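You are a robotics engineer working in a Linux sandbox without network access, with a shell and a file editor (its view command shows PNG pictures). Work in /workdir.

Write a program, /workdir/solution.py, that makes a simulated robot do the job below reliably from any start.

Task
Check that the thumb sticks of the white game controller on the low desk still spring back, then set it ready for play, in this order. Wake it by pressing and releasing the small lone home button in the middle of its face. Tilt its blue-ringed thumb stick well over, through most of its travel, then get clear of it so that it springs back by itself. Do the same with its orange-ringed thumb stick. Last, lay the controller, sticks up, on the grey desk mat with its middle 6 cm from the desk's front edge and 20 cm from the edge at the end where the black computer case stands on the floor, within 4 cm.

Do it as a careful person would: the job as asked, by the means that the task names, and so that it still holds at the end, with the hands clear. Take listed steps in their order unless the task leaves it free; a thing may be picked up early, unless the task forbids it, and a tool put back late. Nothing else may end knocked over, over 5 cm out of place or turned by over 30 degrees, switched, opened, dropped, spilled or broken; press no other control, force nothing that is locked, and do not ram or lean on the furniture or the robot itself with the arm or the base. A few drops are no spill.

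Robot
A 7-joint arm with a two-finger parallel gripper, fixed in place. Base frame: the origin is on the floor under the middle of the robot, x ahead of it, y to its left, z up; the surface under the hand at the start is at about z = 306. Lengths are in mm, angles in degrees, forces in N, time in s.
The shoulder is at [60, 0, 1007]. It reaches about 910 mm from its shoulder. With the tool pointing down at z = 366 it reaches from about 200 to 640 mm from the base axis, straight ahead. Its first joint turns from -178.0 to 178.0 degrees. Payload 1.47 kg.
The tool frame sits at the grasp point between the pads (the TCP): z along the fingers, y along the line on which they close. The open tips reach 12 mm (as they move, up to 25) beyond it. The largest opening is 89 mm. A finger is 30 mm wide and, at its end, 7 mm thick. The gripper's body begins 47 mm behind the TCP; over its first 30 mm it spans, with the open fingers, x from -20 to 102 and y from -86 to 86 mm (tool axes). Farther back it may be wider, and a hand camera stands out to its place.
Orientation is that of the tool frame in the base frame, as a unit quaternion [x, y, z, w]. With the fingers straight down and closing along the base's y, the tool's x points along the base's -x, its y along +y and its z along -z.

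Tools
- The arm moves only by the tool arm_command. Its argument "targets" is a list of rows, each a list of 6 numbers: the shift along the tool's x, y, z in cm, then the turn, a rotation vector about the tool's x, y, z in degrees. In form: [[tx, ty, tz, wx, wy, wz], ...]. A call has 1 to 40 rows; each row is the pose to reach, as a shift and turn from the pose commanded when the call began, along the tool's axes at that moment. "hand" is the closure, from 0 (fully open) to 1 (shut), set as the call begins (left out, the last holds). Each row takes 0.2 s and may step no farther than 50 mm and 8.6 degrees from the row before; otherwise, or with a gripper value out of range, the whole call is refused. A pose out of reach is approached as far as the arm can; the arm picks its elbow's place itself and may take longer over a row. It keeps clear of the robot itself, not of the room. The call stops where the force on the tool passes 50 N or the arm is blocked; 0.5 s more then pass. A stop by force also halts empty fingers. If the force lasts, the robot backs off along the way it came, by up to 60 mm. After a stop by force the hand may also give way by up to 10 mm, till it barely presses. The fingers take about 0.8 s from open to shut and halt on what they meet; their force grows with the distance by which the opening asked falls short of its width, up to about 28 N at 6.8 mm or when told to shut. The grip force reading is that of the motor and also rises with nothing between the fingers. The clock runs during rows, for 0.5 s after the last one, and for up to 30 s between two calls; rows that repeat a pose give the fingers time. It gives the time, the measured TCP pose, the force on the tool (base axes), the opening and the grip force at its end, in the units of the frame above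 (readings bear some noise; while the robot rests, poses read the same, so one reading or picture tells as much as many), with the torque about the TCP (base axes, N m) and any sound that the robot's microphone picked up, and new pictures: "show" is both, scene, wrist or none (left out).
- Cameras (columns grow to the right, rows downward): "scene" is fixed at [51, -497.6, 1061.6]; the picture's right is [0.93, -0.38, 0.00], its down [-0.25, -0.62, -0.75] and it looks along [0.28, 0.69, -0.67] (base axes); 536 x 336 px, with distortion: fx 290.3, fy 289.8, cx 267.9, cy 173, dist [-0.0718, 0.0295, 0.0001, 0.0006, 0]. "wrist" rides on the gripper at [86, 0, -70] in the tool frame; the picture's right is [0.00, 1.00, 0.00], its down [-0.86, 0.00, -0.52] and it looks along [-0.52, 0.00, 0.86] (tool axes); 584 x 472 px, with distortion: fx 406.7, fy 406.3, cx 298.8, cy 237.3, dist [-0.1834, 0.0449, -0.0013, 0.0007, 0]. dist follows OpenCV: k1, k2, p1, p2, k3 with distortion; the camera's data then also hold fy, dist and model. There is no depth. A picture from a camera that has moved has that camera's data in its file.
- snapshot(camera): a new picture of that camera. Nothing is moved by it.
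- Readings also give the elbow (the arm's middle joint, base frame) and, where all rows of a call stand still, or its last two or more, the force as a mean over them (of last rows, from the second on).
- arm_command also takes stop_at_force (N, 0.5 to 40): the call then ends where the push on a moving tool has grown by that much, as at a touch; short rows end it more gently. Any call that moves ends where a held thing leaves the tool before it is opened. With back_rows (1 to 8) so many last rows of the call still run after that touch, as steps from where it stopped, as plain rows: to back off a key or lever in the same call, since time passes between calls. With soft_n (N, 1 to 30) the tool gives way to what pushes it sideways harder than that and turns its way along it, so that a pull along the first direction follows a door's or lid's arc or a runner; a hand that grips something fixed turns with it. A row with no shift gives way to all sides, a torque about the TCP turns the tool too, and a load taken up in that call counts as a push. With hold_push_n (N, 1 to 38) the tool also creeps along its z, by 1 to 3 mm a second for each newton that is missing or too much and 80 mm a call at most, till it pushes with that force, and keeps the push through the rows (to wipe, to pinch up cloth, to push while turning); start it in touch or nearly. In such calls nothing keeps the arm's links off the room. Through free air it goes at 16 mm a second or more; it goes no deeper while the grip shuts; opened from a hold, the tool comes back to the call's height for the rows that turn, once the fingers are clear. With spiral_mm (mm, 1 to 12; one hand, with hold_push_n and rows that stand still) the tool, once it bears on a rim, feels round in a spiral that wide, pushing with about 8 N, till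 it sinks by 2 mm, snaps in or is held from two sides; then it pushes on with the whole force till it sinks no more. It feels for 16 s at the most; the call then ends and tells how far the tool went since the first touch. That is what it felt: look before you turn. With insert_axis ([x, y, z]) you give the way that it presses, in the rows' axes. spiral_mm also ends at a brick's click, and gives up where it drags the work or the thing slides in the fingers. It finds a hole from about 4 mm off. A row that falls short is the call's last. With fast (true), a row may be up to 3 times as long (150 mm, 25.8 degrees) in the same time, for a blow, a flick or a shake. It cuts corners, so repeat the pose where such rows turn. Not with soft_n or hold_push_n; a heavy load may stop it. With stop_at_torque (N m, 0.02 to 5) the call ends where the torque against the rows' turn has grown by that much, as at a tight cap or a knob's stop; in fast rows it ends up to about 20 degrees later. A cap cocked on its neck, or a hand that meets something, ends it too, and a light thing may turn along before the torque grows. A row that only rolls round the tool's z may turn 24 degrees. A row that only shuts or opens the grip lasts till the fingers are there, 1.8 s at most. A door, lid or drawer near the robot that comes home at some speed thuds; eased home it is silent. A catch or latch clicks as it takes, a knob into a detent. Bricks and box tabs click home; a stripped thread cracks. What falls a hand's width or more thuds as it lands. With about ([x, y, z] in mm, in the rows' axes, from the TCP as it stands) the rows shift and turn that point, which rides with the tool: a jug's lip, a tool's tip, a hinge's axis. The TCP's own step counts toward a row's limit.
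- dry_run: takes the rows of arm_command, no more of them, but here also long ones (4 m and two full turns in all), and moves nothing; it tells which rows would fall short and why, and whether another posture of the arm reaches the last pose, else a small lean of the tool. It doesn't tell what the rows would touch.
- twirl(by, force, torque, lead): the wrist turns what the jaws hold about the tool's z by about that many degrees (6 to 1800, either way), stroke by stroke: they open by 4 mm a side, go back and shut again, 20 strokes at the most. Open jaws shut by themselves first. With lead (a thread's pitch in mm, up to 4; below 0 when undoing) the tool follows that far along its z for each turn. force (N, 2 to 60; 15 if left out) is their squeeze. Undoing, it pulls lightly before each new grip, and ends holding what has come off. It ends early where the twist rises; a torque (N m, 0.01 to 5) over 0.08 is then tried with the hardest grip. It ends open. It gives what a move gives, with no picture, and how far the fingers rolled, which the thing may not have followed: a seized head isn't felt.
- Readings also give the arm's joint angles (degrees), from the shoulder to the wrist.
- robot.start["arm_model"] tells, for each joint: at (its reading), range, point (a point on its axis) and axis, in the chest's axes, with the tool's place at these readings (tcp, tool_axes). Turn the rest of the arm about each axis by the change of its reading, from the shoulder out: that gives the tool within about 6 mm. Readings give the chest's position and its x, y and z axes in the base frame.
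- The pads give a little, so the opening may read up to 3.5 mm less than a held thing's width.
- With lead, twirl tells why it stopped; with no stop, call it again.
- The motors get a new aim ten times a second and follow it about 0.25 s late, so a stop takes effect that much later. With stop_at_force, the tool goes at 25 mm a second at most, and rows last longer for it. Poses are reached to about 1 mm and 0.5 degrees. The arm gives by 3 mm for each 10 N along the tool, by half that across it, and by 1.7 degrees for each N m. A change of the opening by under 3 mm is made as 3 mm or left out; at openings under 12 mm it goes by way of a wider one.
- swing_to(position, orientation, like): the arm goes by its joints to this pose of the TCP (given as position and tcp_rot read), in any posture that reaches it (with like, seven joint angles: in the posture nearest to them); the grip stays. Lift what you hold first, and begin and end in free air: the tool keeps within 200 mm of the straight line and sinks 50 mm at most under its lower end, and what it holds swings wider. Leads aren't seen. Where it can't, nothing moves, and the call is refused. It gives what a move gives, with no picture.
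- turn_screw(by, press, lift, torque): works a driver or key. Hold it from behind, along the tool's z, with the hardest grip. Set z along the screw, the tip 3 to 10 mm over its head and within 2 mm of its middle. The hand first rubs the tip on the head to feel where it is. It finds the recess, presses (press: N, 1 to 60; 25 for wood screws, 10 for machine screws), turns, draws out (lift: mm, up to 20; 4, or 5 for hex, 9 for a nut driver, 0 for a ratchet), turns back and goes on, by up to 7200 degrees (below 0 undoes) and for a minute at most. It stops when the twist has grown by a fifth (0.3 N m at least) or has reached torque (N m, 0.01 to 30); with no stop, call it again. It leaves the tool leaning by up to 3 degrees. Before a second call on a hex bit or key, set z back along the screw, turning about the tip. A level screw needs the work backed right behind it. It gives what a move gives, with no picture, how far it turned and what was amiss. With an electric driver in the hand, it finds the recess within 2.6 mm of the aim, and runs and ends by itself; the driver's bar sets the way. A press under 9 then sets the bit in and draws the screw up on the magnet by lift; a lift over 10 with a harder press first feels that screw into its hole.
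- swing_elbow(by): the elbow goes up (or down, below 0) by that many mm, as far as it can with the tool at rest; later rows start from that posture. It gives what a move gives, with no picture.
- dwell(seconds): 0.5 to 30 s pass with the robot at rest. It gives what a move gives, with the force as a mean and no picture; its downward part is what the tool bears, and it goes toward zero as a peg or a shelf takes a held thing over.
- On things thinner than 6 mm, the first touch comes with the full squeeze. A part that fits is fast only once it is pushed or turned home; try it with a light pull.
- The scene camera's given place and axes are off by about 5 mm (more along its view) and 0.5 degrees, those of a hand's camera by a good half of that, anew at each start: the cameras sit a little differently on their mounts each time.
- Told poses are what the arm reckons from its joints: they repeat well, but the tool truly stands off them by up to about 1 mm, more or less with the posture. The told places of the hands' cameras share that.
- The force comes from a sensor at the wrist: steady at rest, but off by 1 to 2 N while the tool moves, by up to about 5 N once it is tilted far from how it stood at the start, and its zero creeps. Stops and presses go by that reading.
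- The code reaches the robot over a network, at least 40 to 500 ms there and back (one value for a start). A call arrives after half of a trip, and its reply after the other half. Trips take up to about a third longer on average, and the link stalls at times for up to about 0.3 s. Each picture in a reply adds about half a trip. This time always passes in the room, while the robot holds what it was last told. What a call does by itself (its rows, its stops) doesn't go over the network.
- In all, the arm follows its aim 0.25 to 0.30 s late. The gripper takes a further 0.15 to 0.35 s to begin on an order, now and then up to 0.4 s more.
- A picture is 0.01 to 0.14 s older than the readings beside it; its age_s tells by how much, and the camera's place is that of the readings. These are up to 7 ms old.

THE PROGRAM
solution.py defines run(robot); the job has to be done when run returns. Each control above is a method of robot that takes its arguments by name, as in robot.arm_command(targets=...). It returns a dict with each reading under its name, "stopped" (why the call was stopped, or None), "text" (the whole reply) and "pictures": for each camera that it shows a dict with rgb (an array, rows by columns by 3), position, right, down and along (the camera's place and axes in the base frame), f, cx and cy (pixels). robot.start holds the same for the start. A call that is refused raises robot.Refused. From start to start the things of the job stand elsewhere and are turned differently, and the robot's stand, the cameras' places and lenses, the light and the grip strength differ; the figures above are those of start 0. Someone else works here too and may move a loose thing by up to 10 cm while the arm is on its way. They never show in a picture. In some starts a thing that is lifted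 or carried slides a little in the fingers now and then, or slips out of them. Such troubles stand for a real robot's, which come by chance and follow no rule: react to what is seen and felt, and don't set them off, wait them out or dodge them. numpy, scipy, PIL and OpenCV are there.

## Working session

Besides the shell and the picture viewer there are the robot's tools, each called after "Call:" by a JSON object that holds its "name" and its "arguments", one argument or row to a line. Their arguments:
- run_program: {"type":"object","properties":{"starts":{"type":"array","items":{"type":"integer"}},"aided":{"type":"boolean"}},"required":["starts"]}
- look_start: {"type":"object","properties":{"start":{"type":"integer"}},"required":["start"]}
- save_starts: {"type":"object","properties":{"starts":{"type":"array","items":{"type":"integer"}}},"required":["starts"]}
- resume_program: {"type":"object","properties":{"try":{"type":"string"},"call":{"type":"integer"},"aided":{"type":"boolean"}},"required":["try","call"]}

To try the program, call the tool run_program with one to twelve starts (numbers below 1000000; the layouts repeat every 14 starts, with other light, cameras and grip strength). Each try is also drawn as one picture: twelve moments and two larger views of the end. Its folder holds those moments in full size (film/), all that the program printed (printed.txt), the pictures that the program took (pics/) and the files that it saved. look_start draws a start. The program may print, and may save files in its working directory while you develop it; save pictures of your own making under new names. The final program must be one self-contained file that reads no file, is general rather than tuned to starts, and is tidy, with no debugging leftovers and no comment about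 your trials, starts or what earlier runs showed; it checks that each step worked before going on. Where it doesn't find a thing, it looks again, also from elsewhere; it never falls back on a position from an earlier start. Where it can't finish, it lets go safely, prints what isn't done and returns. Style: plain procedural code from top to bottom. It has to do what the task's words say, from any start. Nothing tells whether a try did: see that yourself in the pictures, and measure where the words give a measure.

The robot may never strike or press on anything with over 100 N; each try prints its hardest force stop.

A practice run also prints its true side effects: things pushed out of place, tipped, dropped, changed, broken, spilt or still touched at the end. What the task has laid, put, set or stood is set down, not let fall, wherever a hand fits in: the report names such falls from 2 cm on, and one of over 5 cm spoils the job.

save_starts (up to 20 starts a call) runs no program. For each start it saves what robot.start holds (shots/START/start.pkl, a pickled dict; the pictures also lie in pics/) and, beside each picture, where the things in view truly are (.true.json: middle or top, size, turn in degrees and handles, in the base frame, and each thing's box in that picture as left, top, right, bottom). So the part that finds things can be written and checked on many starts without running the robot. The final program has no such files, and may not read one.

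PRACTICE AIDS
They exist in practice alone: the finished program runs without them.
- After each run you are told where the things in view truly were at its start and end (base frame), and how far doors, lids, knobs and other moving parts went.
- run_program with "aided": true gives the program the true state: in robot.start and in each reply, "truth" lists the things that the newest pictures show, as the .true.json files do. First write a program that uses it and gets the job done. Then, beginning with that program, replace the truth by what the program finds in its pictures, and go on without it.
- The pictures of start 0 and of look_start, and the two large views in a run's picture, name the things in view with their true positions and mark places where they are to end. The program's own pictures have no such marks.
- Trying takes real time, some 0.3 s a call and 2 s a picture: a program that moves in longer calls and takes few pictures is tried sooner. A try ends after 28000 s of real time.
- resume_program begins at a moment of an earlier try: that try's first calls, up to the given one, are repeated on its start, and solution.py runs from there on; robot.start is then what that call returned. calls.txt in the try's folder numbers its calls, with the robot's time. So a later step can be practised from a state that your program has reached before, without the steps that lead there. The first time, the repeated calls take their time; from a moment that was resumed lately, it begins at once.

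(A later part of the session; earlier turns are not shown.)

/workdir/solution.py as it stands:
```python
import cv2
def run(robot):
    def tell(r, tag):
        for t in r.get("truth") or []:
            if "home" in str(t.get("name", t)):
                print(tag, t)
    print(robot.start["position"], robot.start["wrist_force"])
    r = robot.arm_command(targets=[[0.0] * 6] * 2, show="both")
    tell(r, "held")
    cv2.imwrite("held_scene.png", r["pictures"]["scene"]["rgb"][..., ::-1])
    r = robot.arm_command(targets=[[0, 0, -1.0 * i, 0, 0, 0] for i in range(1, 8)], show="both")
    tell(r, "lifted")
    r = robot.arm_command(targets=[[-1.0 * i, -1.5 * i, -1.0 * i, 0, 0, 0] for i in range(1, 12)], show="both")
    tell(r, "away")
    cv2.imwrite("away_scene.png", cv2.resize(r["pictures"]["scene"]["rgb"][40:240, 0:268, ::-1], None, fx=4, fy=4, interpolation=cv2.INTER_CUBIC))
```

```bash
cd /workdir && cp dev/main.py solution.py && python3 -m py_compile solution.py && (python3 -m pyflakes solution.py 2>/dev/null; true) && grep -nE "open\(|pickle|truth|imwrite|start [0-9]" solution.py; wc -l solution.py
```

```text
564 solution.py
```

Call:
{"name": "run_program", "arguments": {
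  "starts": [301,302,303,304,305,306,307,308,309,310,311,312]
}}

```text
start 301: the program ran to its end; ended at 124 s after 54 calls; force stops 0; side effects: none; picture: runs/016_start301/film.png
truly, at the start (base frame, mm): orange thumb stick middle [473.0, 189.0, 360.0], turned to -0.0 degrees (shut 0.0, open 22.0); game controller middle [445.0, 198.0, 330.0], turned -45.0 degrees; desk mat top [559.0, 85.0, 309.0], turned -45.0 degrees; headset middle [286.0, 431.0, 370.0], turned -45.0 degrees; lamp cord middle [116.0, 491.0, 359.0]; control key middle [383.0, 371.0, 332.0], slid to -0.0 (shut 0.0, open 4.0); shift key middle [403.0, 378.0, 333.0], slid to -0.0 (shut 0.0, open 4.0); caps lock key middle [413.0, 394.0, 334.0], slid to -0.0 (shut 0.0, open 4.0); menu key middle [400.0, 355.0, 332.0], slid to -0.0 (shut 0.0, open 4.0); tab key middle [425.0, 408.0, 335.0], slid to -0.0 (shut 0.0, open 4.0); accent key middle [435.0, 425.0, 336.0], slid to -0.0 (shut 0.0, open 4.0); clamp lamp button middle [261.0, 556.0, 266.0], slid to -0.0 (shut 0.0, open 2.0); letter a key middle [431.0, 375.0, 334.0], slid to -0.0 (shut 0.0, open 4.0); letter z key middle [424.0, 356.0, 333.0], slid to -0.0 (shut 0.0, open 4.0); alt key middle [416.0, 338.0, 332.0], slid to -0.0 (shut 0.0, open 4.0); letter q key middle [441.0, 392.0, 335.0], slid to -0.0 (shut 0.0, open 4.0)
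truly, at the end (base frame, mm): controller home button middle [559.0, 124.0, 351.0], slid to -0.0 (shut 0.0, open 2.0); blue thumb stick middle [528.0, 136.0, 360.0], turned to -0.1 degrees (shut 0.0, open 22.0); orange thumb stick middle [569.0, 96.0, 360.0], turned to -0.1 degrees (shut 0.0, open 22.0); game controller middle [540.0, 105.0, 330.0], turned -45.0 degrees; desk mat top [559.0, 85.0, 309.0], turned -45.0 degrees; direction pad middle [521.0, 155.0, 351.0], slid to -0.0 (shut 0.0, open 2.0); back bumper middle [544.0, 165.0, 346.0], slid to -0.0 (shut 0.0, open 1.0); controller three button middle [584.0, 92.0, 351.0], slid to -0.0 (shut 0.0, open 2.0); controller one button middle [583.0, 80.0, 351.0], slid to -0.0 (shut 0.0, open 2.0); controller four button middle [596.0, 92.0, 351.0], slid to -0.0 (shut 0.0, open 2.0); brake trigger middle [545.0, 172.0, 337.0], slid to -0.0 (shut 0.0, open 4.0); controller two button middle [595.0, 80.0, 351.0], slid to -0.0 (shut 0.0, open 2.0); next bumper middle [601.0, 109.0, 346.0], slid to -0.0 (shut 0.0, open 1.0); back arrow key middle [566.0, 182.0, 332.0], slid to -0.0 (shut 0.0, open 4.0); down arrow key middle [579.0, 169.0, 332.0], slid to -0.0 (shut 0.0, open 4.0); forward arrow key middle [592.0, 155.0, 332.0], slid to -0.0 (shut 0.0, open 4.0)
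truly, parts that move: orange thumb stick turns from 0 (shut) to 22 (open) degrees: -0 at the start, -1.5 to 22 on the way, -0.1 at the end; control key slides from 0 (shut) to 4 (open) mm: -0 at the start, -0 to -0 on the way, -0 at the end; shift key slides from 0 (shut) to 4 (open) mm: -0 at the start, -0 to -0 on the way, -0 at the end; caps lock key slides from 0 (shut) to 4 (open) mm: -0 at the start, -0 to -0 on the way, -0 at the end; menu key slides from 0 (shut) to 4 (open) mm: -0 at the start, -0 to -0 on the way, -0 at the end; tab key slides from 0 (shut) to 4 (open) mm: -0 at the start, -0 to -0 on the way, -0 at the end; accent key slides from 0 (shut) to 4 (open) mm: -0 at the start, -0 to -0 on the way, -0 at the end; clamp lamp button slides from 0 (shut) to 2 (open) mm: -0 at the start, -0 to -0 on the way, -0 at the end
Done: the controller is awake, both sticks spring back, and it lies at its place.

start 302: the program ran to its end; ended at 113 s after 53 calls; force stops 0; side effects: none; picture: runs/016_start302/film.png
truly, at the start (base frame, mm): controller home button middle [499.0, 182.0, 351.0], slid to -0.0 (shut 0.0, open 2.0); blue thumb stick middle [468.0, 194.0, 360.0], turned to -0.0 degrees (shut 0.0, open 22.0); orange thumb stick middle [508.0, 154.0, 360.0], turned to -0.0 degrees (shut 0.0, open 22.0); game controller middle [480.0, 163.0, 330.0], turned -45.0 degrees; desk mat top [594.0, 50.0, 309.0], turned -45.0 degrees; monitor screen middle [616.0, 319.0, 524.0], turned to -0.0 degrees (shut -4.0, open 15.0); controller one button middle [522.0, 137.0, 351.0], slid to -0.0 (shut 0.0, open 2.0); controller three button middle [523.0, 149.0, 351.0], slid to -0.0 (shut 0.0, open 2.0); controller two button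 middle [534.0, 138.0, 351.0], slid to -0.0 (shut 0.0, open 2.0); controller four button middle [535.0, 150.0, 351.0], slid to -0.0 (shut 0.0, open 2.0); next bumper middle [541.0, 167.0, 346.0], slid to -0.0 (shut 0.0, open 1.0); direction pad middle [461.0, 213.0, 351.0], slid to -0.0 (shut 0.0, open 2.0); back bumper middle [484.0, 223.0, 346.0], slid to -0.0 (shut 0.0, open 1.0); brake trigger middle [485.0, 230.0, 337.0], slid to -0.0 (shut 0.0, open 4.0); function key middle [564.0, 185.0, 332.0], slid to -0.0 (shut 0.0, open 4.0); second alt key middle [548.0, 202.0, 332.0], slid to -0.0 (shut 0.0, open 4.0)
truly, at the end (base frame, mm): controller home button middle [592.0, 91.0, 351.0], slid to -0.0 (shut 0.0, open 2.0); blue thumb stick middle [561.0, 103.0, 360.0], turned to -0.2 degrees (shut 0.0, open 22.0); orange thumb stick middle [601.0, 63.0, 360.0], turned to -0.0 degrees (shut 0.0, open 22.0); game controller middle [573.0, 72.0, 330.0], turned -44.0 degrees; desk mat top [594.0, 50.0, 309.0], turned -45.0 degrees; direction pad middle [553.0, 122.0, 351.0], slid to -0.0 (shut 0.0, open 2.0); back bumper middle [576.0, 133.0, 346.0], slid to -0.0 (shut 0.0, open 1.0); controller three button middle [616.0, 59.0, 351.0], slid to -0.0 (shut 0.0, open 2.0); controller one button middle [616.0, 47.0, 351.0], slid to -0.0 (shut 0.0, open 2.0); controller four button middle [628.0, 60.0, 351.0], slid to -0.0 (shut 0.0, open 2.0); brake trigger middle [577.0, 139.0, 337.0], slid to -0.0 (shut 0.0, open 4.0); controller two button middle [628.0, 48.0, 351.0], slid to -0.0 (shut 0.0, open 2.0); next bumper middle [634.0, 77.0, 346.0], slid to -0.0 (shut 0.0, open 1.0); back arrow key middle [601.0, 147.0, 332.0], slid to -0.0 (shut 0.0, open 4.0); down arrow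 key middle [614.0, 133.0, 332.0], slid to -0.0 (shut 0.0, open 4.0); forward arrow key middle [627.0, 120.0, 332.0], slid to -0.0 (shut 0.0, open 4.0)
truly, parts that move: controller home button slides from 0 (shut) to 2 (open) mm: -0 at the start, -0 to 1.5 on the way, -0 at the end; blue thumb stick turns from 0 (shut) to 22 (open) degrees: -0 at the start, -1.2 to 22 on the way, -0.2 at the end; orange thumb stick turns from 0 (shut) to 22 (open) degrees: -0 at the start, -1.6 to 22 on the way, -0 at the end; monitor screen turns from -4 (shut) to 15 (open) degrees: -0 at the start, -0 to -0 on the way, -0 at the end; controller one button slides from 0 (shut) to 2 (open) mm: -0 at the start, -0 to -0 on the way, -0 at the end; controller three button slides from 0 (shut) to 2 (open) mm: -0 at the start, -0 to -0 on the way, -0 at the end; controller two button slides from 0 (shut) to 2 (open) mm: -0 at the start, -0 to -0 on the way, -0 at the end; controller four button slides from 0 (shut) to 2 (open) mm: -0 at the start, -0 to -0 on the way, -0 at the end
Done: the controller is awake, both sticks spring back, and it lies at its place.

start 303: the program ran to its end; ended at 119 s after 52 calls; force stops 0; side effects: none; picture: runs/016_start303/film.png
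truly, at the start (base frame, mm): controller home button middle [464.0, 147.0, 351.0], slid to -0.0 (shut 0.0, open 2.0); blue thumb stick middle [433.0, 159.0, 360.0], turned to -0.0 degrees (shut 0.0, open 22.0); orange thumb stick middle [473.0, 118.0, 360.0], turned to -0.0 degrees (shut 0.0, open 22.0); game controller middle [445.0, 127.0, 330.0], turned -45.0 degrees; desk mat top [559.0, 14.0, 309.0], turned -45.0 degrees; controller one button middle [487.0, 102.0, 351.0], slid to -0.0 (shut 0.0, open 2.0); controller two button middle [499.0, 103.0, 351.0], slid to -0.0 (shut 0.0, open 2.0); controller three button middle [488.0, 114.0, 351.0], slid to -0.0 (shut 0.0, open 2.0); controller four button middle [500.0, 115.0, 351.0], slid to -0.0 (shut 0.0, open 2.0); next bumper middle [505.0, 132.0, 346.0], slid to -0.0 (shut 0.0, open 1.0); throttle trigger middle [512.0, 132.0, 337.0], slid to -0.0 (shut 0.0, open 4.0); keypad zero key middle [608.0, 68.0, 332.0], slid to -0.0 (shut 0.0, open 4.0); forward arrow key middle [592.0, 85.0, 332.0], slid to -0.0 (shut 0.0, open 4.0); decimal key middle [621.0, 54.0, 332.0], slid to -0.0 (shut 0.0, open 4.0); down arrow key middle [579.0, 98.0, 332.0], slid to -0.0 (shut 0.0, open 4.0); back arrow key middle [566.0, 111.0, 332.0], slid to -0.0 (shut 0.0, open 4.0)
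truly, at the end (base frame, mm): controller home button middle [558.0, 52.0, 351.0], slid to -0.0 (shut 0.0, open 2.0); blue thumb stick middle [527.0, 64.0, 360.0], turned to -0.1 degrees (shut 0.0, open 22.0); orange thumb stick middle [568.0, 24.0, 360.0], turned to -0.2 degrees (shut 0.0, open 22.0); game controller middle [539.0, 33.0, 330.0], turned -45.0 degrees; desk mat top [559.0, 14.0, 309.0], turned -45.0 degrees; direction pad middle [520.0, 83.0, 351.0], slid to -0.0 (shut 0.0, open 2.0); back bumper middle [543.0, 94.0, 346.0], slid to -0.0 (shut 0.0, open 1.0); controller three button middle [583.0, 20.0, 351.0], slid to -0.0 (shut 0.0, open 2.0); controller one button middle [582.0, 8.0, 351.0], slid to -0.0 (shut 0.0, open 2.0); controller four button middle [595.0, 21.0, 351.0], slid to -0.0 (shut 0.0, open 2.0); brake trigger middle [544.0, 100.0, 337.0], slid to -0.0 (shut 0.0, open 4.0); controller two button middle [594.0, 9.0, 351.0], slid to -0.0 (shut 0.0, open 2.0); next bumper middle [600.0, 38.0, 346.0], slid to -0.0 (shut 0.0, open 1.0); down arrow key middle [579.0, 98.0, 332.0], slid to -0.0 (shut 0.0, open 4.0); back arrow key middle [566.0, 111.0, 332.0], slid to -0.0 (shut 0.0, open 4.0); forward arrow key middle [592.0, 85.0, 332.0], slid to -0.0 (shut 0.0, open 4.0)
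truly, parts that move: controller home button slides from 0 (shut) to 2 (open) mm: -0 at the start, -0 to 1.5 on the way, -0 at the end; blue thumb stick turns from 0 (shut) to 22 (open) degrees: -0 at the start, -1.3 to 22 on the way, -0.1 at the end; orange thumb stick turns from 0 (shut) to 22 (open) degrees: -0 at the start, -1.1 to 22 on the way, -0.2 at the end; controller one button slides from 0 (shut) to 2 (open) mm: -0 at the start, -0 to -0 on the way, -0 at the end; controller two button slides from 0 (shut) to 2 (open) mm: -0 at the start, -0 to -0 on the way, -0 at the end; controller three button slides from 0 (shut) to 2 (open) mm: -0 at the start, -0 to -0 on the way, -0 at the end; controller four button slides from 0 (shut) to 2 (open) mm: -0 at the start, -0 to -0 on the way, -0 at the end; next bumper slides from 0 (shut) to 1 (open) mm: -0 at the start, -0 to -0 on the way, -0 at the end
Done: the controller is awake, both sticks spring back, and it lies at its place.

start 304: the program ran to its end; ended at 125 s after 51 calls; force stops 0; side effects: none; picture: runs/016_start304/film.png
truly, at the start (base frame, mm): controller home button middle [464.0, 217.0, 351.0], slid to -0.0 (shut 0.0, open 2.0); blue thumb stick middle [433.0, 229.0, 360.0], turned to -0.0 degrees (shut 0.0, open 22.0); orange thumb stick middle [473.0, 189.0, 360.0], turned to -0.0 degrees (shut 0.0, open 22.0); game controller middle [445.0, 198.0, 330.0], turned -45.0 degrees; desk mat top [559.0, 85.0, 309.0], turned -45.0 degrees; controller one button middle [487.0, 173.0, 351.0], slid to -0.0 (shut 0.0, open 2.0); controller two button middle [499.0, 173.0, 351.0], slid to -0.0 (shut 0.0, open 2.0); controller three button middle [488.0, 185.0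, 351.0], slid to -0.0 (shut 0.0, open 2.0); controller four button middle [500.0, 185.0, 351.0], slid to -0.0 (shut 0.0, open 2.0); next bumper middle [505.0, 202.0, 346.0], slid to -0.0 (shut 0.0, open 1.0); forward arrow key middle [591.0, 155.0, 332.0], slid to -0.0 (shut 0.0, open 4.0); down arrow key middle [579.0, 169.0, 332.0], slid to -0.0 (shut 0.0, open 4.0); back arrow key middle [566.0, 182.0, 332.0], slid to -0.0 (shut 0.0, open 4.0); keypad zero key middle [608.0, 139.0, 332.0], slid to -0.0 (shut 0.0, open 4.0); decimal key middle [621.0, 125.0, 332.0], slid to -0.0 (shut 0.0, open 4.0); second control key middle [546.0, 202.0, 332.0], slid to -0.0 (shut 0.0, open 4.0)
truly, at the end (base frame, mm): controller home button middle [559.0, 125.0, 351.0], slid to -0.0 (shut 0.0, open 2.0); blue thumb stick middle [527.0, 136.0, 360.0], turned to -0.1 degrees (shut 0.0, open 22.0); orange thumb stick middle [568.0, 96.0, 360.0], turned to -0.1 degrees (shut 0.0, open 22.0); game controller middle [540.0, 105.0, 330.0], turned -45.0 degrees; desk mat top [559.0, 85.0, 309.0], turned -45.0 degrees; direction pad middle [520.0, 155.0, 351.0], slid to -0.0 (shut 0.0, open 2.0); back bumper middle [543.0, 166.0, 346.0], slid to -0.0 (shut 0.0, open 1.0); controller three button middle [583.0, 92.0, 351.0], slid to -0.0 (shut 0.0, open 2.0); controller one button middle [582.0, 80.0, 351.0], slid to -0.0 (shut 0.0, open 2.0); controller four button middle [595.0, 93.0, 351.0], slid to -0.0 (shut 0.0, open 2.0); brake trigger middle [544.0, 172.0, 337.0], slid to -0.0 (shut 0.0, open 4.0); controller two button middle [594.0, 81.0, 351.0], slid to -0.0 (shut 0.0, open 2.0); next bumper middle [600.0, 110.0, 346.0], slid to -0.0 (shut 0.0, open 1.0); down arrow key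 middle [579.0, 169.0, 332.0], slid to -0.0 (shut 0.0, open 4.0); back arrow key middle [566.0, 182.0, 332.0], slid to -0.0 (shut 0.0, open 4.0); forward arrow key middle [592.0, 155.0, 332.0], slid to -0.0 (shut 0.0, open 4.0)
truly, parts that move: controller home button slides from 0 (shut) to 2 (open) mm: -0 at the start, -0 to 1.5 on the way, -0 at the end; blue thumb stick turns from 0 (shut) to 22 (open) degrees: -0 at the start, -1.2 to 22 on the way, -0.1 at the end; orange thumb stick turns from 0 (shut) to 22 (open) degrees: -0 at the start, -1.3 to 22 on the way, -0.1 at the end; controller one button slides from 0 (shut) to 2 (open) mm: -0 at the start, -0 to -0 on the way, -0 at the end; controller two button slides from 0 (shut) to 2 (open) mm: -0 at the start, -0 to -0 on the way, -0 at the end; controller three button slides from 0 (shut) to 2 (open) mm: -0 at the start, -0 to -0 on the way, -0 at the end; controller four button slides from 0 (shut) to 2 (open) mm: -0 at the start, -0 to -0 on the way, -0 at the end; next bumper slides from 0 (shut) to 1 (open) mm: -0 at the start, -0 to -0 on the way, -0 at the end
Done: the controller is awake, both sticks spring back, and it lies at its place.

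start 305: the program ran to its end; ended at 130 s after 53 calls; force stops 0; side effects: none; picture: runs/016_start305/film.png
truly, at the start (base frame, mm): orange thumb stick middle [508.0, 154.0, 360.0], turned to -0.0 degrees (shut 0.0, open 22.0); game controller middle [480.0, 163.0, 330.0], turned -45.0 degrees; desk mat top [594.0, 50.0, 309.0], turned -45.0 degrees; controller one button middle [522.0, 137.0, 351.0], slid to -0.0 (shut 0.0, open 2.0); controller two button middle [534.0, 138.0, 351.0], slid to -0.0 (shut 0.0, open 2.0); controller three button middle [523.0, 149.0, 351.0], slid to -0.0 (shut 0.0, open 2.0); controller four button middle [535.0, 150.0, 351.0], slid to -0.0 (shut 0.0, open 2.0); decimal key middle [656.0, 90.0, 332.0], slid to -0.0 (shut 0.0, open 4.0); next bumper middle [541.0, 167.0, 346.0], slid to -0.0 (shut 0.0, open 1.0); keypad zero key middle [643.0, 103.0, 332.0], slid to -0.0 (shut 0.0, open 4.0); forward arrow key middle [627.0, 120.0, 332.0], slid to -0.0 (shut 0.0, open 4.0); keypad enter key middle [675.0, 83.0, 333.0], slid to -0.0 (shut 0.0, open 4.0); down arrow key middle [614.0, 133.0, 332.0], slid to -0.0 (shut 0.0, open 4.0); throttle trigger middle [547.0, 168.0, 337.0], slid to -0.0 (shut 0.0, open 4.0); mouse middle [722.0, 27.0, 329.0], turned -54.0 degrees
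truly, at the end (base frame, mm): controller home button middle [593.0, 90.0, 351.0], slid to -0.0 (shut 0.0, open 2.0); blue thumb stick middle [562.0, 102.0, 360.0], turned to -0.2 degrees (shut 0.0, open 22.0); orange thumb stick middle [603.0, 62.0, 360.0], turned to -0.1 degrees (shut 0.0, open 22.0); game controller middle [574.0, 71.0, 330.0], turned -45.0 degrees; desk mat top [594.0, 50.0, 309.0], turned -45.0 degrees; direction pad middle [555.0, 121.0, 351.0], slid to -0.0 (shut 0.0, open 2.0); back bumper middle [578.0, 132.0, 346.0], slid to -0.0 (shut 0.0, open 1.0); controller three button middle [618.0, 58.0, 351.0], slid to -0.0 (shut 0.0, open 2.0); controller one button middle [617.0, 46.0, 351.0], slid to -0.0 (shut 0.0, open 2.0); controller four button middle [630.0, 59.0, 351.0], slid to -0.0 (shut 0.0, open 2.0); brake trigger middle [579.0, 138.0, 337.0], slid to -0.0 (shut 0.0, open 4.0); controller two button middle [629.0, 47.0, 351.0], slid to -0.0 (shut 0.0, open 2.0); next bumper middle [635.0, 75.0, 346.0], slid to -0.0 (shut 0.0, open 1.0); back arrow key middle [601.0, 147.0, 332.0], slid to -0.0 (shut 0.0, open 4.0); down arrow key middle [614.0, 133.0, 332.0], slid to -0.0 (shut 0.0, open 4.0); forward arrow key middle [627.0, 120.0, 332.0], slid to -0.0 (shut 0.0, open 4.0)
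truly, parts that move: orange thumb stick turns from 0 (shut) to 22 (open) degrees: -0 at the start, -1.3 to 22 on the way, -0.1 at the end; controller one button slides from 0 (shut) to 2 (open) mm: -0 at the start, -0 to -0 on the way, -0 at the end; controller two button slides from 0 (shut) to 2 (open) mm: -0 at the start, -0 to -0 on the way, -0 at the end; controller three button slides from 0 (shut) to 2 (open) mm: -0 at the start, -0 to -0 on the way, -0 at the end; controller four button slides from 0 (shut) to 2 (open) mm: -0 at the start, -0 to -0 on the way, -0 at the end; decimal key slides from 0 (shut) to 4 (open) mm: -0 at the start, -0 to -0 on the way, -0 at the end; next bumper slides from 0 (shut) to 1 (open) mm: -0 at the start, -0 to -0 on the way, -0 at the end; keypad zero key slides from 0 (shut) to 4 (open) mm: -0 at the start, -0 to -0 on the way, -0 at the end
Done: the controller is awake, both sticks spring back, and it lies at its place.

start 306: the program ran to its end; ended at 114 s after 55 calls; force stops 0; side effects: none; picture: runs/016_start306/film.png
truly, at the start (base frame, mm): controller home button middle [464.0, 217.0, 351.0], slid to -0.0 (shut 0.0, open 2.0); blue thumb stick middle [433.0, 229.0, 360.0], turned to -0.0 degrees (shut 0.0, open 22.0); orange thumb stick middle [473.0, 189.0, 360.0], turned to -0.0 degrees (shut 0.0, open 22.0); game controller middle [445.0, 198.0, 330.0], turned -45.0 degrees; desk mat top [559.0, 85.0, 309.0], turned -45.0 degrees; controller one button middle [487.0, 173.0, 351.0], slid to -0.0 (shut 0.0, open 2.0); controller two button middle [499.0, 173.0, 351.0], slid to -0.0 (shut 0.0, open 2.0); controller three button middle [488.0, 185.0, 351.0], slid to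 -0.0 (shut 0.0, open 2.0); controller four button middle [500.0, 185.0, 351.0], slid to -0.0 (shut 0.0, open 2.0); next bumper middle [505.0, 202.0, 346.0], slid to -0.0 (shut 0.0, open 1.0); direction pad middle [426.0, 248.0, 351.0], slid to -0.0 (shut 0.0, open 2.0); back bumper middle [449.0, 259.0, 346.0], slid to -0.0 (shut 0.0, open 1.0); second control key middle [546.0, 202.0, 332.0], slid to -0.0 (shut 0.0, open 4.0); back arrow key middle [566.0, 182.0, 332.0], slid to -0.0 (shut 0.0, open 4.0); function key middle [529.0, 221.0, 332.0], slid to -0.0 (shut 0.0, open 4.0); down arrow key middle [579.0, 169.0, 332.0], slid to -0.0 (shut 0.0, open 4.0)
truly, at the end (base frame, mm): controller home button middle [560.0, 125.0, 351.0], slid to -0.0 (shut 0.0, open 2.0); blue thumb stick middle [528.0, 137.0, 360.0], turned to -0.2 degrees (shut 0.0, open 22.0); orange thumb stick middle [569.0, 97.0, 360.0], turned to -0.2 degrees (shut 0.0, open 22.0); game controller middle [540.0, 106.0, 330.0], turned -45.0 degrees; desk mat top [559.0, 85.0, 309.0], turned -45.0 degrees; direction pad middle [521.0, 156.0, 351.0], slid to -0.0 (shut 0.0, open 2.0); back bumper middle [544.0, 167.0, 346.0], slid to -0.0 (shut 0.0, open 1.0); controller three button middle [584.0, 93.0, 351.0], slid to -0.0 (shut 0.0, open 2.0); controller one button middle [583.0, 81.0, 351.0], slid to -0.0 (shut 0.0, open 2.0); controller four button middle [596.0, 94.0, 351.0], slid to -0.0 (shut 0.0, open 2.0); brake trigger middle [545.0, 173.0, 337.0], slid to -0.0 (shut 0.0, open 4.0); controller two button middle [595.0, 82.0, 351.0], slid to -0.0 (shut 0.0, open 2.0); next bumper middle [601.0, 111.0, 346.0], slid to -0.0 (shut 0.0, open 1.0); back arrow key middle [566.0, 182.0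, 332.0], slid to -0.0 (shut 0.0, open 4.0); down arrow key middle [579.0, 169.0, 332.0], slid to -0.0 (shut 0.0, open 4.0); forward arrow key middle [592.0, 155.0, 332.0], slid to -0.0 (shut 0.0, open 4.0)
truly, parts that move: controller home button slides from 0 (shut) to 2 (open) mm: -0 at the start, -0 to 1.5 on the way, -0 at the end; blue thumb stick turns from 0 (shut) to 22 (open) degrees: -0 at the start, -1.2 to 22 on the way, -0.2 at the end; orange thumb stick turns from 0 (shut) to 22 (open) degrees: -0 at the start, -1.2 to 22 on the way, -0.2 at the end; controller one button slides from 0 (shut) to 2 (open) mm: -0 at the start, -0 to -0 on the way, -0 at the end; controller two button slides from 0 (shut) to 2 (open) mm: -0 at the start, -0 to -0 on the way, -0 at the end; controller three button slides from 0 (shut) to 2 (open) mm: -0 at the start, -0 to -0 on the way, -0 at the end; controller four button slides from 0 (shut) to 2 (open) mm: -0 at the start, -0 to -0 on the way, -0 at the end; next bumper slides from 0 (shut) to 1 (open) mm: -0 at the start, -0 to -0 on the way, -0 at the end
Done: the controller is awake, both sticks spring back, and it lies at its place.

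start 307: the program ran to its end; ended at 164 s after 73 calls; force stops 0; side effects: none; picture: runs/016_start307/film.png
truly, at the start (base frame, mm): controller home button middle [499.0, 182.0, 351.0], slid to -0.0 (shut 0.0, open 2.0); blue thumb stick middle [468.0, 194.0, 360.0], turned to -0.0 degrees (shut 0.0, open 22.0); orange thumb stick middle [508.0, 154.0, 360.0], turned to -0.0 degrees (shut 0.0, open 22.0); game controller middle [480.0, 163.0, 330.0], turned -45.0 degrees; desk mat top [594.0, 50.0, 309.0], turned -45.0 degrees; controller one button middle [522.0, 137.0, 351.0], slid to -0.0 (shut 0.0, open 2.0); controller three button middle [523.0, 149.0, 351.0], slid to -0.0 (shut 0.0, open 2.0); controller two button middle [534.0, 138.0, 351.0], slid to -0.0 (shut 0.0, open 2.0); controller four button middle [535.0, 150.0, 351.0], slid to -0.0 (shut 0.0, open 2.0); direction pad middle [461.0, 213.0, 351.0], slid to -0.0 (shut 0.0, open 2.0); next bumper middle [541.0, 167.0, 346.0], slid to -0.0 (shut 0.0, open 1.0); back bumper middle [484.0, 223.0, 346.0], slid to -0.0 (shut 0.0, open 1.0); brake trigger middle [485.0, 230.0, 337.0], slid to -0.0 (shut 0.0, open 4.0); function key middle [564.0, 185.0, 332.0], slid to -0.0 (shut 0.0, open 4.0); second control key middle [582.0, 167.0, 332.0], slid to -0.0 (shut 0.0, open 4.0); second alt key middle [548.0, 202.0, 332.0], slid to -0.0 (shut 0.0, open 4.0)
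truly, at the end (base frame, mm): controller home button middle [594.0, 89.0, 351.0], slid to -0.0 (shut 0.0, open 2.0); blue thumb stick middle [563.0, 101.0, 360.0], turned to -0.1 degrees (shut 0.0, open 22.0); orange thumb stick middle [603.0, 61.0, 360.0], turned to -0.0 degrees (shut 0.0, open 22.0); game controller middle [575.0, 70.0, 330.0], turned -45.0 degrees; desk mat top [594.0, 50.0, 309.0], turned -45.0 degrees; direction pad middle [556.0, 120.0, 351.0], slid to -0.0 (shut 0.0, open 2.0); back bumper middle [579.0, 131.0, 346.0], slid to -0.0 (shut 0.0, open 1.0); controller three button middle [618.0, 57.0, 351.0], slid to -0.0 (shut 0.0, open 2.0); controller one button middle [617.0, 45.0, 351.0], slid to -0.0 (shut 0.0, open 2.0); controller four button middle [630.0, 57.0, 351.0], slid to -0.0 (shut 0.0, open 2.0); brake trigger middle [580.0, 137.0, 337.0], slid to -0.0 (shut 0.0, open 4.0); controller two button middle [629.0, 45.0, 351.0], slid to -0.0 (shut 0.0, open 2.0); next bumper middle [636.0, 74.0, 346.0], slid to -0.0 (shut 0.0, open 1.0); back arrow key middle [601.0, 147.0, 332.0], slid to -0.0 (shut 0.0, open 4.0); down arrow key middle [614.0, 133.0, 332.0], slid to -0.0 (shut 0.0, open 4.0); forward arrow key middle [627.0, 120.0, 332.0], slid to -0.0 (shut 0.0, open 4.0)
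truly, parts that move: controller home button slides from 0 (shut) to 2 (open) mm: -0 at the start, -0 to 1.5 on the way, -0 at the end; blue thumb stick turns from 0 (shut) to 22 (open) degrees: -0 at the start, -1.1 to 22 on the way, -0.1 at the end; orange thumb stick turns from 0 (shut) to 22 (open) degrees: -0 at the start, -1.3 to 20.9 on the way, -0 at the end; controller one button slides from 0 (shut) to 2 (open) mm: -0 at the start, -0 to -0 on the way, -0 at the end; controller three button slides from 0 (shut) to 2 (open) mm: -0 at the start, -0 to -0 on the way, -0 at the end; controller two button slides from 0 (shut) to 2 (open) mm: -0 at the start, -0 to -0 on the way, -0 at the end; controller four button slides from 0 (shut) to 2 (open) mm: -0 at the start, -0 to -0 on the way, -0 at the end; direction pad slides from 0 (shut) to 2 (open) mm: -0 at the start, -0 to -0 on the way, -0 at the end
The controller has slid or met something; setting it down for a new grip.
The controller has slid or met something; setting it down for a new grip.
Done: the controller is awake, both sticks spring back, and it lies at its place.

start 308: the program ran to its end; ended at 106 s after 47 calls; force stops 0; side effects: none; picture: runs/016_start308/film.png
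truly, at the start (base frame, mm): blue thumb stick middle [433.0, 159.0, 360.0], turned to -0.0 degrees (shut 0.0, open 22.0); orange thumb stick middle [473.0, 118.0, 360.0], turned to -0.0 degrees (shut 0.0, open 22.0); game controller middle [445.0, 127.0, 330.0], turned -45.0 degrees; desk mat top [559.0, 14.0, 309.0], turned -45.0 degrees; controller one button middle [487.0, 102.0, 351.0], slid to -0.0 (shut 0.0, open 2.0); controller two button middle [499.0, 103.0, 351.0], slid to -0.0 (shut 0.0, open 2.0); controller four button middle [500.0, 115.0, 351.0], slid to -0.0 (shut 0.0, open 2.0); decimal key middle [621.0, 54.0, 332.0], slid to -0.0 (shut 0.0, open 4.0); mouse middle [686.0, -9.0, 329.0], turned -54.0 degrees; keypad zero key middle [608.0, 68.0, 332.0], slid to -0.0 (shut 0.0, open 4.0); keypad enter key middle [640.0, 48.0, 333.0], slid to -0.0 (shut 0.0, open 4.0); forward mouse button middle [674.0, 20.0, 330.0], slid to -0.0 (shut 0.0, open 1.0); forward arrow key middle [592.0, 85.0, 332.0], slid to -0.0 (shut 0.0, open 4.0); keypad three key middle [634.0, 67.0, 333.0], slid to -0.0 (shut 0.0, open 4.0); down arrow key middle [579.0, 98.0, 332.0], slid to -0.0 (shut 0.0, open 4.0); computer power button middle [718.0, -244.0, 281.0], slid to -0.0 (shut 0.0, open 1.0)
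truly, at the end (base frame, mm): controller home button middle [559.0, 54.0, 351.0], slid to -0.0 (shut 0.0, open 2.0); blue thumb stick middle [527.0, 66.0, 360.0], turned to -0.2 degrees (shut 0.0, open 22.0); orange thumb stick middle [568.0, 26.0, 360.0], turned to 0.0 degrees (shut 0.0, open 22.0); game controller middle [539.0, 35.0, 330.0], turned -45.0 degrees; desk mat top [559.0, 14.0, 309.0], turned -45.0 degrees; direction pad middle [520.0, 85.0, 351.0], slid to -0.0 (shut 0.0, open 2.0); back bumper middle [543.0, 96.0, 346.0], slid to -0.0 (shut 0.0, open 1.0); controller three button middle [583.0, 22.0, 351.0], slid to -0.0 (shut 0.0, open 2.0); controller one button middle [582.0, 10.0, 351.0], slid to -0.0 (shut 0.0, open 2.0); controller four button middle [595.0, 23.0, 351.0], slid to -0.0 (shut 0.0, open 2.0); brake trigger middle [544.0, 102.0, 337.0], slid to -0.0 (shut 0.0, open 4.0); controller two button middle [594.0, 11.0, 351.0], slid to -0.0 (shut 0.0, open 2.0); next bumper middle [600.0, 39.0, 346.0], slid to -0.0 (shut 0.0, open 1.0); down arrow key middle [579.0, 98.0, 332.0], slid to -0.0 (shut 0.0, open 4.0); back arrow key middle [566.0, 111.0, 332.0], slid to -0.0 (shut 0.0, open 4.0); forward arrow key middle [592.0, 85.0, 332.0], slid to -0.0 (shut 0.0, open 4.0)
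truly, parts that move: blue thumb stick turns from 0 (shut) to 22 (open) degrees: -0 at the start, -1 to 22 on the way, -0.2 at the end; orange thumb stick turns from 0 (shut) to 22 (open) degrees: -0 at the start, -0 to 22 on the way, 0 at the end; controller one button slides from 0 (shut) to 2 (open) mm: -0 at the start, -0 to -0 on the way, -0 at the end; controller two button slides from 0 (shut) to 2 (open) mm: -0 at the start, -0 to -0 on the way, -0 at the end; controller four button slides from 0 (shut) to 2 (open) mm: -0 at the start, -0 to -0 on the way, -0 at the end; decimal key slides from 0 (shut) to 4 (open) mm: -0 at the start, -0 to -0 on the way, -0 at the end; keypad zero key slides from 0 (shut) to 4 (open) mm: -0 at the start, -0 to -0 on the way, -0 at the end; keypad enter key slides from 0 (shut) to 4 (open) mm: -0 at the start, -0 to -0 on the way, -0 at the end
Done: the controller is awake, both sticks spring back, and it lies at its place.

start 309: the program ran to its end; ended at 128 s after 52 calls; force stops 0; side effects: none; picture: runs/016_start309/film.png
truly, at the start (base frame, mm): controller home button middle [464.0, 217.0, 351.0], slid to -0.0 (shut 0.0, open 2.0); blue thumb stick middle [433.0, 229.0, 360.0], turned to -0.0 degrees (shut 0.0, open 22.0); orange thumb stick middle [473.0, 189.0, 360.0], turned to -0.0 degrees (shut 0.0, open 22.0); game controller middle [445.0, 198.0, 330.0], turned -45.0 degrees; desk mat top [559.0, 85.0, 309.0], turned -45.0 degrees; direction pad middle [426.0, 248.0, 351.0], slid to -0.0 (shut 0.0, open 2.0); back bumper middle [449.0, 259.0, 346.0], slid to -0.0 (shut 0.0, open 1.0); alt key middle [416.0, 338.0, 332.0], slid to -0.0 (shut 0.0, open 4.0); menu key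 middle [400.0, 355.0, 332.0], slid to -0.0 (shut 0.0, open 4.0); monitor screen middle [581.0, 354.0, 524.0], turned to -0.0 degrees (shut -4.0, open 15.0); brake trigger middle [449.0, 265.0, 337.0], slid to -0.0 (shut 0.0, open 4.0); headset middle [286.0, 431.0, 370.0], turned -45.0 degrees; control key middle [383.0, 371.0, 332.0], slid to -0.0 (shut 0.0, open 4.0); letter z key middle [424.0, 356.0, 333.0], slid to -0.0 (shut 0.0, open 4.0); letter x key middle [437.0, 342.0, 333.0], slid to -0.0 (shut 0.0, open 4.0); letter c key middle [450.0, 329.0, 333.0], slid to -0.0 (shut 0.0, open 4.0)
truly, at the end (base frame, mm): controller home button middle [558.0, 125.0, 351.0], slid to -0.0 (shut 0.0, open 2.0); blue thumb stick middle [527.0, 137.0, 360.0], turned to -0.2 degrees (shut 0.0, open 22.0); orange thumb stick middle [567.0, 96.0, 360.0], turned to -0.1 degrees (shut 0.0, open 22.0); game controller middle [539.0, 106.0, 330.0], turned -45.0 degrees; desk mat top [559.0, 85.0, 309.0], turned -45.0 degrees; direction pad middle [520.0, 156.0, 351.0], slid to -0.0 (shut 0.0, open 2.0); back bumper middle [544.0, 166.0, 346.0], slid to -0.0 (shut 0.0, open 1.0); controller three button middle [582.0, 92.0, 351.0], slid to -0.0 (shut 0.0, open 2.0); controller one button middle [582.0, 80.0, 351.0], slid to -0.0 (shut 0.0, open 2.0); controller four button middle [594.0, 93.0, 351.0], slid to -0.0 (shut 0.0, open 2.0); brake trigger middle [544.0, 173.0, 337.0], slid to -0.0 (shut 0.0, open 4.0); controller two button middle [594.0, 81.0, 351.0], slid to -0.0 (shut 0.0, open 2.0); next bumper middle [600.0, 110.0, 346.0], slid to -0.0 (shut 0.0, open 1.0); back arrow key middle [566.0, 182.0, 332.0], slid to -0.0 (shut 0.0, open 4.0); down arrow key middle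 [579.0, 169.0, 332.0], slid to -0.0 (shut 0.0, open 4.0); forward arrow key middle [592.0, 155.0, 332.0], slid to -0.0 (shut 0.0, open 4.0)
truly, parts that move: controller home button slides from 0 (shut) to 2 (open) mm: -0 at the start, -0 to 1.5 on the way, -0 at the end; blue thumb stick turns from 0 (shut) to 22 (open) degrees: -0 at the start, -1.1 to 19.9 on the way, -0.2 at the end; orange thumb stick turns from 0 (shut) to 22 (open) degrees: -0 at the start, -1.3 to 20.2 on the way, -0.1 at the end; direction pad slides from 0 (shut) to 2 (open) mm: -0 at the start, -0 to -0 on the way, -0 at the end; back bumper slides from 0 (shut) to 1 (open) mm: -0 at the start, -0 to -0 on the way, -0 at the end; alt key slides from 0 (shut) to 4 (open) mm: -0 at the start, -0 to -0 on the way, -0 at the end; menu key slides from 0 (shut) to 4 (open) mm: -0 at the start, -0 to -0 on the way, -0 at the end; monitor screen turns from -4 (shut) to 15 (open) degrees: -0 at the start, -0 to -0 on the way, -0 at the end
Done: the controller is awake, both sticks spring back, and it lies at its place.

start 310: the program ran to its end; ended at 128 s after 52 calls; force stops 0; side effects: none; picture: runs/016_start310/film.png
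truly, at the start (base frame, mm): controller home button middle [499.0, 182.0, 351.0], slid to -0.0 (shut 0.0, open 2.0); blue thumb stick middle [468.0, 194.0, 360.0], turned to -0.0 degrees (shut 0.0, open 22.0); orange thumb stick middle [508.0, 154.0, 360.0], turned to -0.0 degrees (shut 0.0, open 22.0); game controller middle [480.0, 163.0, 330.0], turned -45.0 degrees; desk mat top [594.0, 50.0, 309.0], turned -45.0 degrees; controller one button middle [522.0, 137.0, 351.0], slid to -0.0 (shut 0.0, open 2.0); direction pad middle [461.0, 213.0, 351.0], slid to -0.0 (shut 0.0, open 2.0); controller three button middle [523.0, 149.0, 351.0], slid to -0.0 (shut 0.0, open 2.0); controller two button middle [534.0, 138.0, 351.0], slid to -0.0 (shut 0.0, open 2.0); controller four button middle [535.0, 150.0, 351.0], slid to -0.0 (shut 0.0, open 2.0); back bumper middle [484.0, 223.0, 346.0], slid to -0.0 (shut 0.0, open 1.0); next bumper middle [541.0, 167.0, 346.0], slid to -0.0 (shut 0.0, open 1.0); second alt key middle [548.0, 202.0, 332.0], slid to -0.0 (shut 0.0, open 4.0); space key middle [499.0, 252.0, 332.0], slid to -0.0 (shut 0.0, open 4.0); function key middle [564.0, 185.0, 332.0], slid to -0.0 (shut 0.0, open 4.0); second control key middle [582.0, 167.0, 332.0], slid to -0.0 (shut 0.0, open 4.0)
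truly, at the end (base frame, mm): controller home button middle [594.0, 91.0, 351.0], slid to -0.0 (shut 0.0, open 2.0); blue thumb stick middle [563.0, 103.0, 360.0], turned to -0.1 degrees (shut 0.0, open 22.0); orange thumb stick middle [603.0, 63.0, 360.0], turned to -0.1 degrees (shut 0.0, open 22.0); game controller middle [575.0, 72.0, 330.0], turned -45.0 degrees; desk mat top [594.0, 50.0, 309.0], turned -45.0 degrees; direction pad middle [556.0, 122.0, 351.0], slid to -0.0 (shut 0.0, open 2.0); back bumper middle [579.0, 133.0, 346.0], slid to -0.0 (shut 0.0, open 1.0); controller three button middle [618.0, 58.0, 351.0], slid to -0.0 (shut 0.0, open 2.0); controller one button middle [618.0, 46.0, 351.0], slid to -0.0 (shut 0.0, open 2.0); controller four button middle [630.0, 59.0, 351.0], slid to -0.0 (shut 0.0, open 2.0); brake trigger middle [580.0, 139.0, 337.0], slid to -0.0 (shut 0.0, open 4.0); controller two button middle [630.0, 47.0, 351.0], slid to -0.0 (shut 0.0, open 2.0); next bumper middle [636.0, 76.0, 346.0], slid to -0.0 (shut 0.0, open 1.0); back arrow key middle [601.0, 147.0, 332.0], slid to -0.0 (shut 0.0, open 4.0); down arrow key middle [614.0, 133.0, 332.0], slid to -0.0 (shut 0.0, open 4.0); forward arrow key middle [627.0, 120.0, 332.0], slid to -0.0 (shut 0.0, open 4.0)
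truly, parts that move: controller home button slides from 0 (shut) to 2 (open) mm: -0 at the start, -0 to -0 on the way, -0 at the end; blue thumb stick turns from 0 (shut) to 22 (open) degrees: -0 at the start, -1.2 to 22 on the way, -0.1 at the end; orange thumb stick turns from 0 (shut) to 22 (open) degrees: -0 at the start, -1.5 to 22 on the way, -0.1 at the end; controller one button slides from 0 (shut) to 2 (open) mm: -0 at the start, -0 to -0 on the way, -0 at the end; direction pad slides from 0 (shut) to 2 (open) mm: -0 at the start, -0 to -0 on the way, -0 at the end; controller three button slides from 0 (shut) to 2 (open) mm: -0 at the start, -0 to -0 on the way, -0 at the end; controller two button slides from 0 (shut) to 2 (open) mm: -0 at the start, -0 to -0 on the way, -0 at the end; controller four button slides from 0 (shut) to 2 (open) mm: -0 at the start, -0 to -0 on the way, -0 at the end
Done: the controller is awake, both sticks spring back, and it lies at its place.

start 311: the program ran to its end; ended at 131 s after 51 calls; force stops 0; side effects: none; picture: runs/016_start311/film.png
truly, at the start (base frame, mm): controller home button middle [464.0, 146.0, 351.0], slid to -0.0 (shut 0.0, open 2.0); blue thumb stick middle [433.0, 158.0, 360.0], turned to -0.0 degrees (shut 0.0, open 22.0); orange thumb stick middle [473.0, 118.0, 360.0], turned to -0.0 degrees (shut 0.0, open 22.0); game controller middle [445.0, 127.0, 330.0], turned -45.0 degrees; desk mat top [559.0, 14.0, 309.0], turned -45.0 degrees; controller one button middle [487.0, 102.0, 351.0], slid to -0.0 (shut 0.0, open 2.0); controller three button middle [488.0, 114.0, 351.0], slid to -0.0 (shut 0.0, open 2.0); controller two button middle [499.0,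 102.0, 351.0], slid to -0.0 (shut 0.0, open 2.0); controller four button middle [500.0, 114.0, 351.0], slid to -0.0 (shut 0.0, open 2.0); next bumper middle [505.0, 131.0, 346.0], slid to -0.0 (shut 0.0, open 1.0); monitor screen middle [581.0, 283.0, 524.0], turned to -0.0 degrees (shut -4.0, open 15.0); direction pad middle [426.0, 177.0, 351.0], slid to -0.0 (shut 0.0, open 2.0); back bumper middle [449.0, 188.0, 346.0], slid to -0.0 (shut 0.0, open 1.0); brake trigger middle [450.0, 194.0, 337.0], slid to -0.0 (shut 0.0, open 4.0); function key middle [529.0, 150.0, 332.0], slid to -0.0 (shut 0.0, open 4.0); second alt key middle [513.0, 166.0, 332.0], slid to -0.0 (shut 0.0, open 4.0)
truly, at the end (base frame, mm): controller home button middle [560.0, 54.0, 351.0], slid to -0.0 (shut 0.0, open 2.0); blue thumb stick middle [529.0, 66.0, 360.0], turned to -0.1 degrees (shut 0.0, open 22.0); orange thumb stick middle [569.0, 26.0, 360.0], turned to -0.1 degrees (shut 0.0, open 22.0); game controller middle [541.0, 35.0, 330.0], turned -45.0 degrees; desk mat top [559.0, 14.0, 309.0], turned -45.0 degrees; direction pad middle [521.0, 85.0, 351.0], slid to -0.0 (shut 0.0, open 2.0); back bumper middle [545.0, 96.0, 346.0], slid to -0.0 (shut 0.0, open 1.0); controller three button middle [584.0, 22.0, 351.0], slid to -0.0 (shut 0.0, open 2.0); controller one button middle [583.0, 10.0, 351.0], slid to -0.0 (shut 0.0, open 2.0); controller four button middle [596.0, 23.0, 351.0], slid to -0.0 (shut 0.0, open 2.0); brake trigger middle [545.0, 102.0, 337.0], slid to -0.0 (shut 0.0, open 4.0); controller two button middle [595.0, 11.0, 351.0], slid to -0.0 (shut 0.0, open 2.0); next bumper middle [601.0, 40.0, 346.0], slid to -0.0 (shut 0.0, open 1.0); back arrow key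 middle [566.0, 111.0, 332.0], slid to -0.0 (shut 0.0, open 4.0); down arrow key middle [579.0, 98.0, 332.0], slid to -0.0 (shut 0.0, open 4.0); forward arrow key middle [592.0, 84.0, 332.0], slid to -0.0 (shut 0.0, open 4.0)
truly, parts that move: controller home button slides from 0 (shut) to 2 (open) mm: -0 at the start, -0 to -0 on the way, -0 at the end; blue thumb stick turns from 0 (shut) to 22 (open) degrees: -0 at the start, -1.3 to 22 on the way, -0.1 at the end; orange thumb stick turns from 0 (shut) to 22 (open) degrees: -0 at the start, -1.4 to 22 on the way, -0.1 at the end; controller one button slides from 0 (shut) to 2 (open) mm: -0 at the start, -0 to -0 on the way, -0 at the end; controller three button slides from 0 (shut) to 2 (open) mm: -0 at the start, -0 to -0 on the way, -0 at the end; controller two button slides from 0 (shut) to 2 (open) mm: -0 at the start, -0 to -0 on the way, -0 at the end; controller four button slides from 0 (shut) to 2 (open) mm: -0 at the start, -0 to -0 on the way, -0 at the end; next bumper slides from 0 (shut) to 1 (open) mm: -0 at the start, -0 to -0 on the way, -0 at the end
Done: the controller is awake, both sticks spring back, and it lies at its place.

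start 312: the program ran to its end; ended at 105 s after 49 calls; force stops 0; side effects: none; picture: runs/016_start312/film.png
truly, at the start (base frame, mm): blue thumb stick middle [433.0, 229.0, 360.0], turned to -0.0 degrees (shut 0.0, open 22.0); orange thumb stick middle [473.0, 189.0, 360.0], turned to -0.0 degrees (shut 0.0, open 22.0); game controller middle [445.0, 198.0, 330.0], turned -45.0 degrees; desk mat top [559.0, 85.0, 309.0], turned -45.0 degrees; controller two button middle [499.0, 173.0, 351.0], slid to -0.0 (shut 0.0, open 2.0); computer power button middle [718.0, -173.0, 281.0], slid to -0.0 (shut 0.0, open 1.0)
truly, at the end (base frame, mm): controller home button middle [558.0, 125.0, 351.0], slid to -0.0 (shut 0.0, open 2.0); blue thumb stick middle [527.0, 137.0, 360.0], turned to -0.1 degrees (shut 0.0, open 22.0); orange thumb stick middle [567.0, 97.0, 360.0], turned to -0.0 degrees (shut 0.0, open 22.0); game controller middle [539.0, 106.0, 330.0], turned -44.0 degrees; desk mat top [559.0, 85.0, 309.0], turned -45.0 degrees; direction pad middle [520.0, 156.0, 351.0], slid to -0.0 (shut 0.0, open 2.0); back bumper middle [543.0, 167.0, 346.0], slid to -0.0 (shut 0.0, open 1.0); controller three button middle [582.0, 93.0, 351.0], slid to -0.0 (shut 0.0, open 2.0); controller one button middle [582.0, 81.0, 351.0], slid to -0.0 (shut 0.0, open 2.0); controller four button middle [594.0, 94.0, 351.0], slid to -0.0 (shut 0.0, open 2.0); brake trigger middle [543.0, 173.0, 337.0], slid to -0.0 (shut 0.0, open 4.0); controller two button middle [594.0, 82.0, 351.0], slid to -0.0 (shut 0.0, open 2.0); next bumper middle [600.0, 111.0, 346.0], slid to -0.0 (shut 0.0, open 1.0); back arrow key middle [566.0, 182.0, 332.0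], slid to -0.0 (shut 0.0, open 4.0); down arrow key middle [579.0, 169.0, 332.0], slid to -0.0 (shut 0.0, open 4.0); forward arrow key middle [592.0, 155.0, 332.0], slid to -0.0 (shut 0.0, open 4.0)
truly, parts that move: blue thumb stick turns from 0 (shut) to 22 (open) degrees: -0 at the start, -1.4 to 22 on the way, -0.1 at the end; orange thumb stick turns from 0 (shut) to 22 (open) degrees: -0 at the start, -1.7 to 22 on the way, -0 at the end; controller two button slides from 0 (shut) to 2 (open) mm: -0 at the start, -0 to -0 on the way, -0 at the end; computer power button slides from 0 (shut) to 1 (open) mm: -0 at the start, -0 to -0 on the way, -0 at the end; controller home button slides from 0 (shut) to 2 (open) mm: -0 at the start, -0 to -0 on the way, -0 at the end; direction pad slides from 0 (shut) to 2 (open) mm: -0 at the start, -0 to -0 on the way, -0 at the end; controller one button slides from 0 (shut) to 2 (open) mm: -0 at the start, -0 to -0 on the way, -0 at the end; controller three button slides from 0 (shut) to 2 (open) mm: -0 at the start, -0 to -0 on the way, -0 at the end
Done: the controller is awake, both sticks spring back, and it lies at its place.
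```

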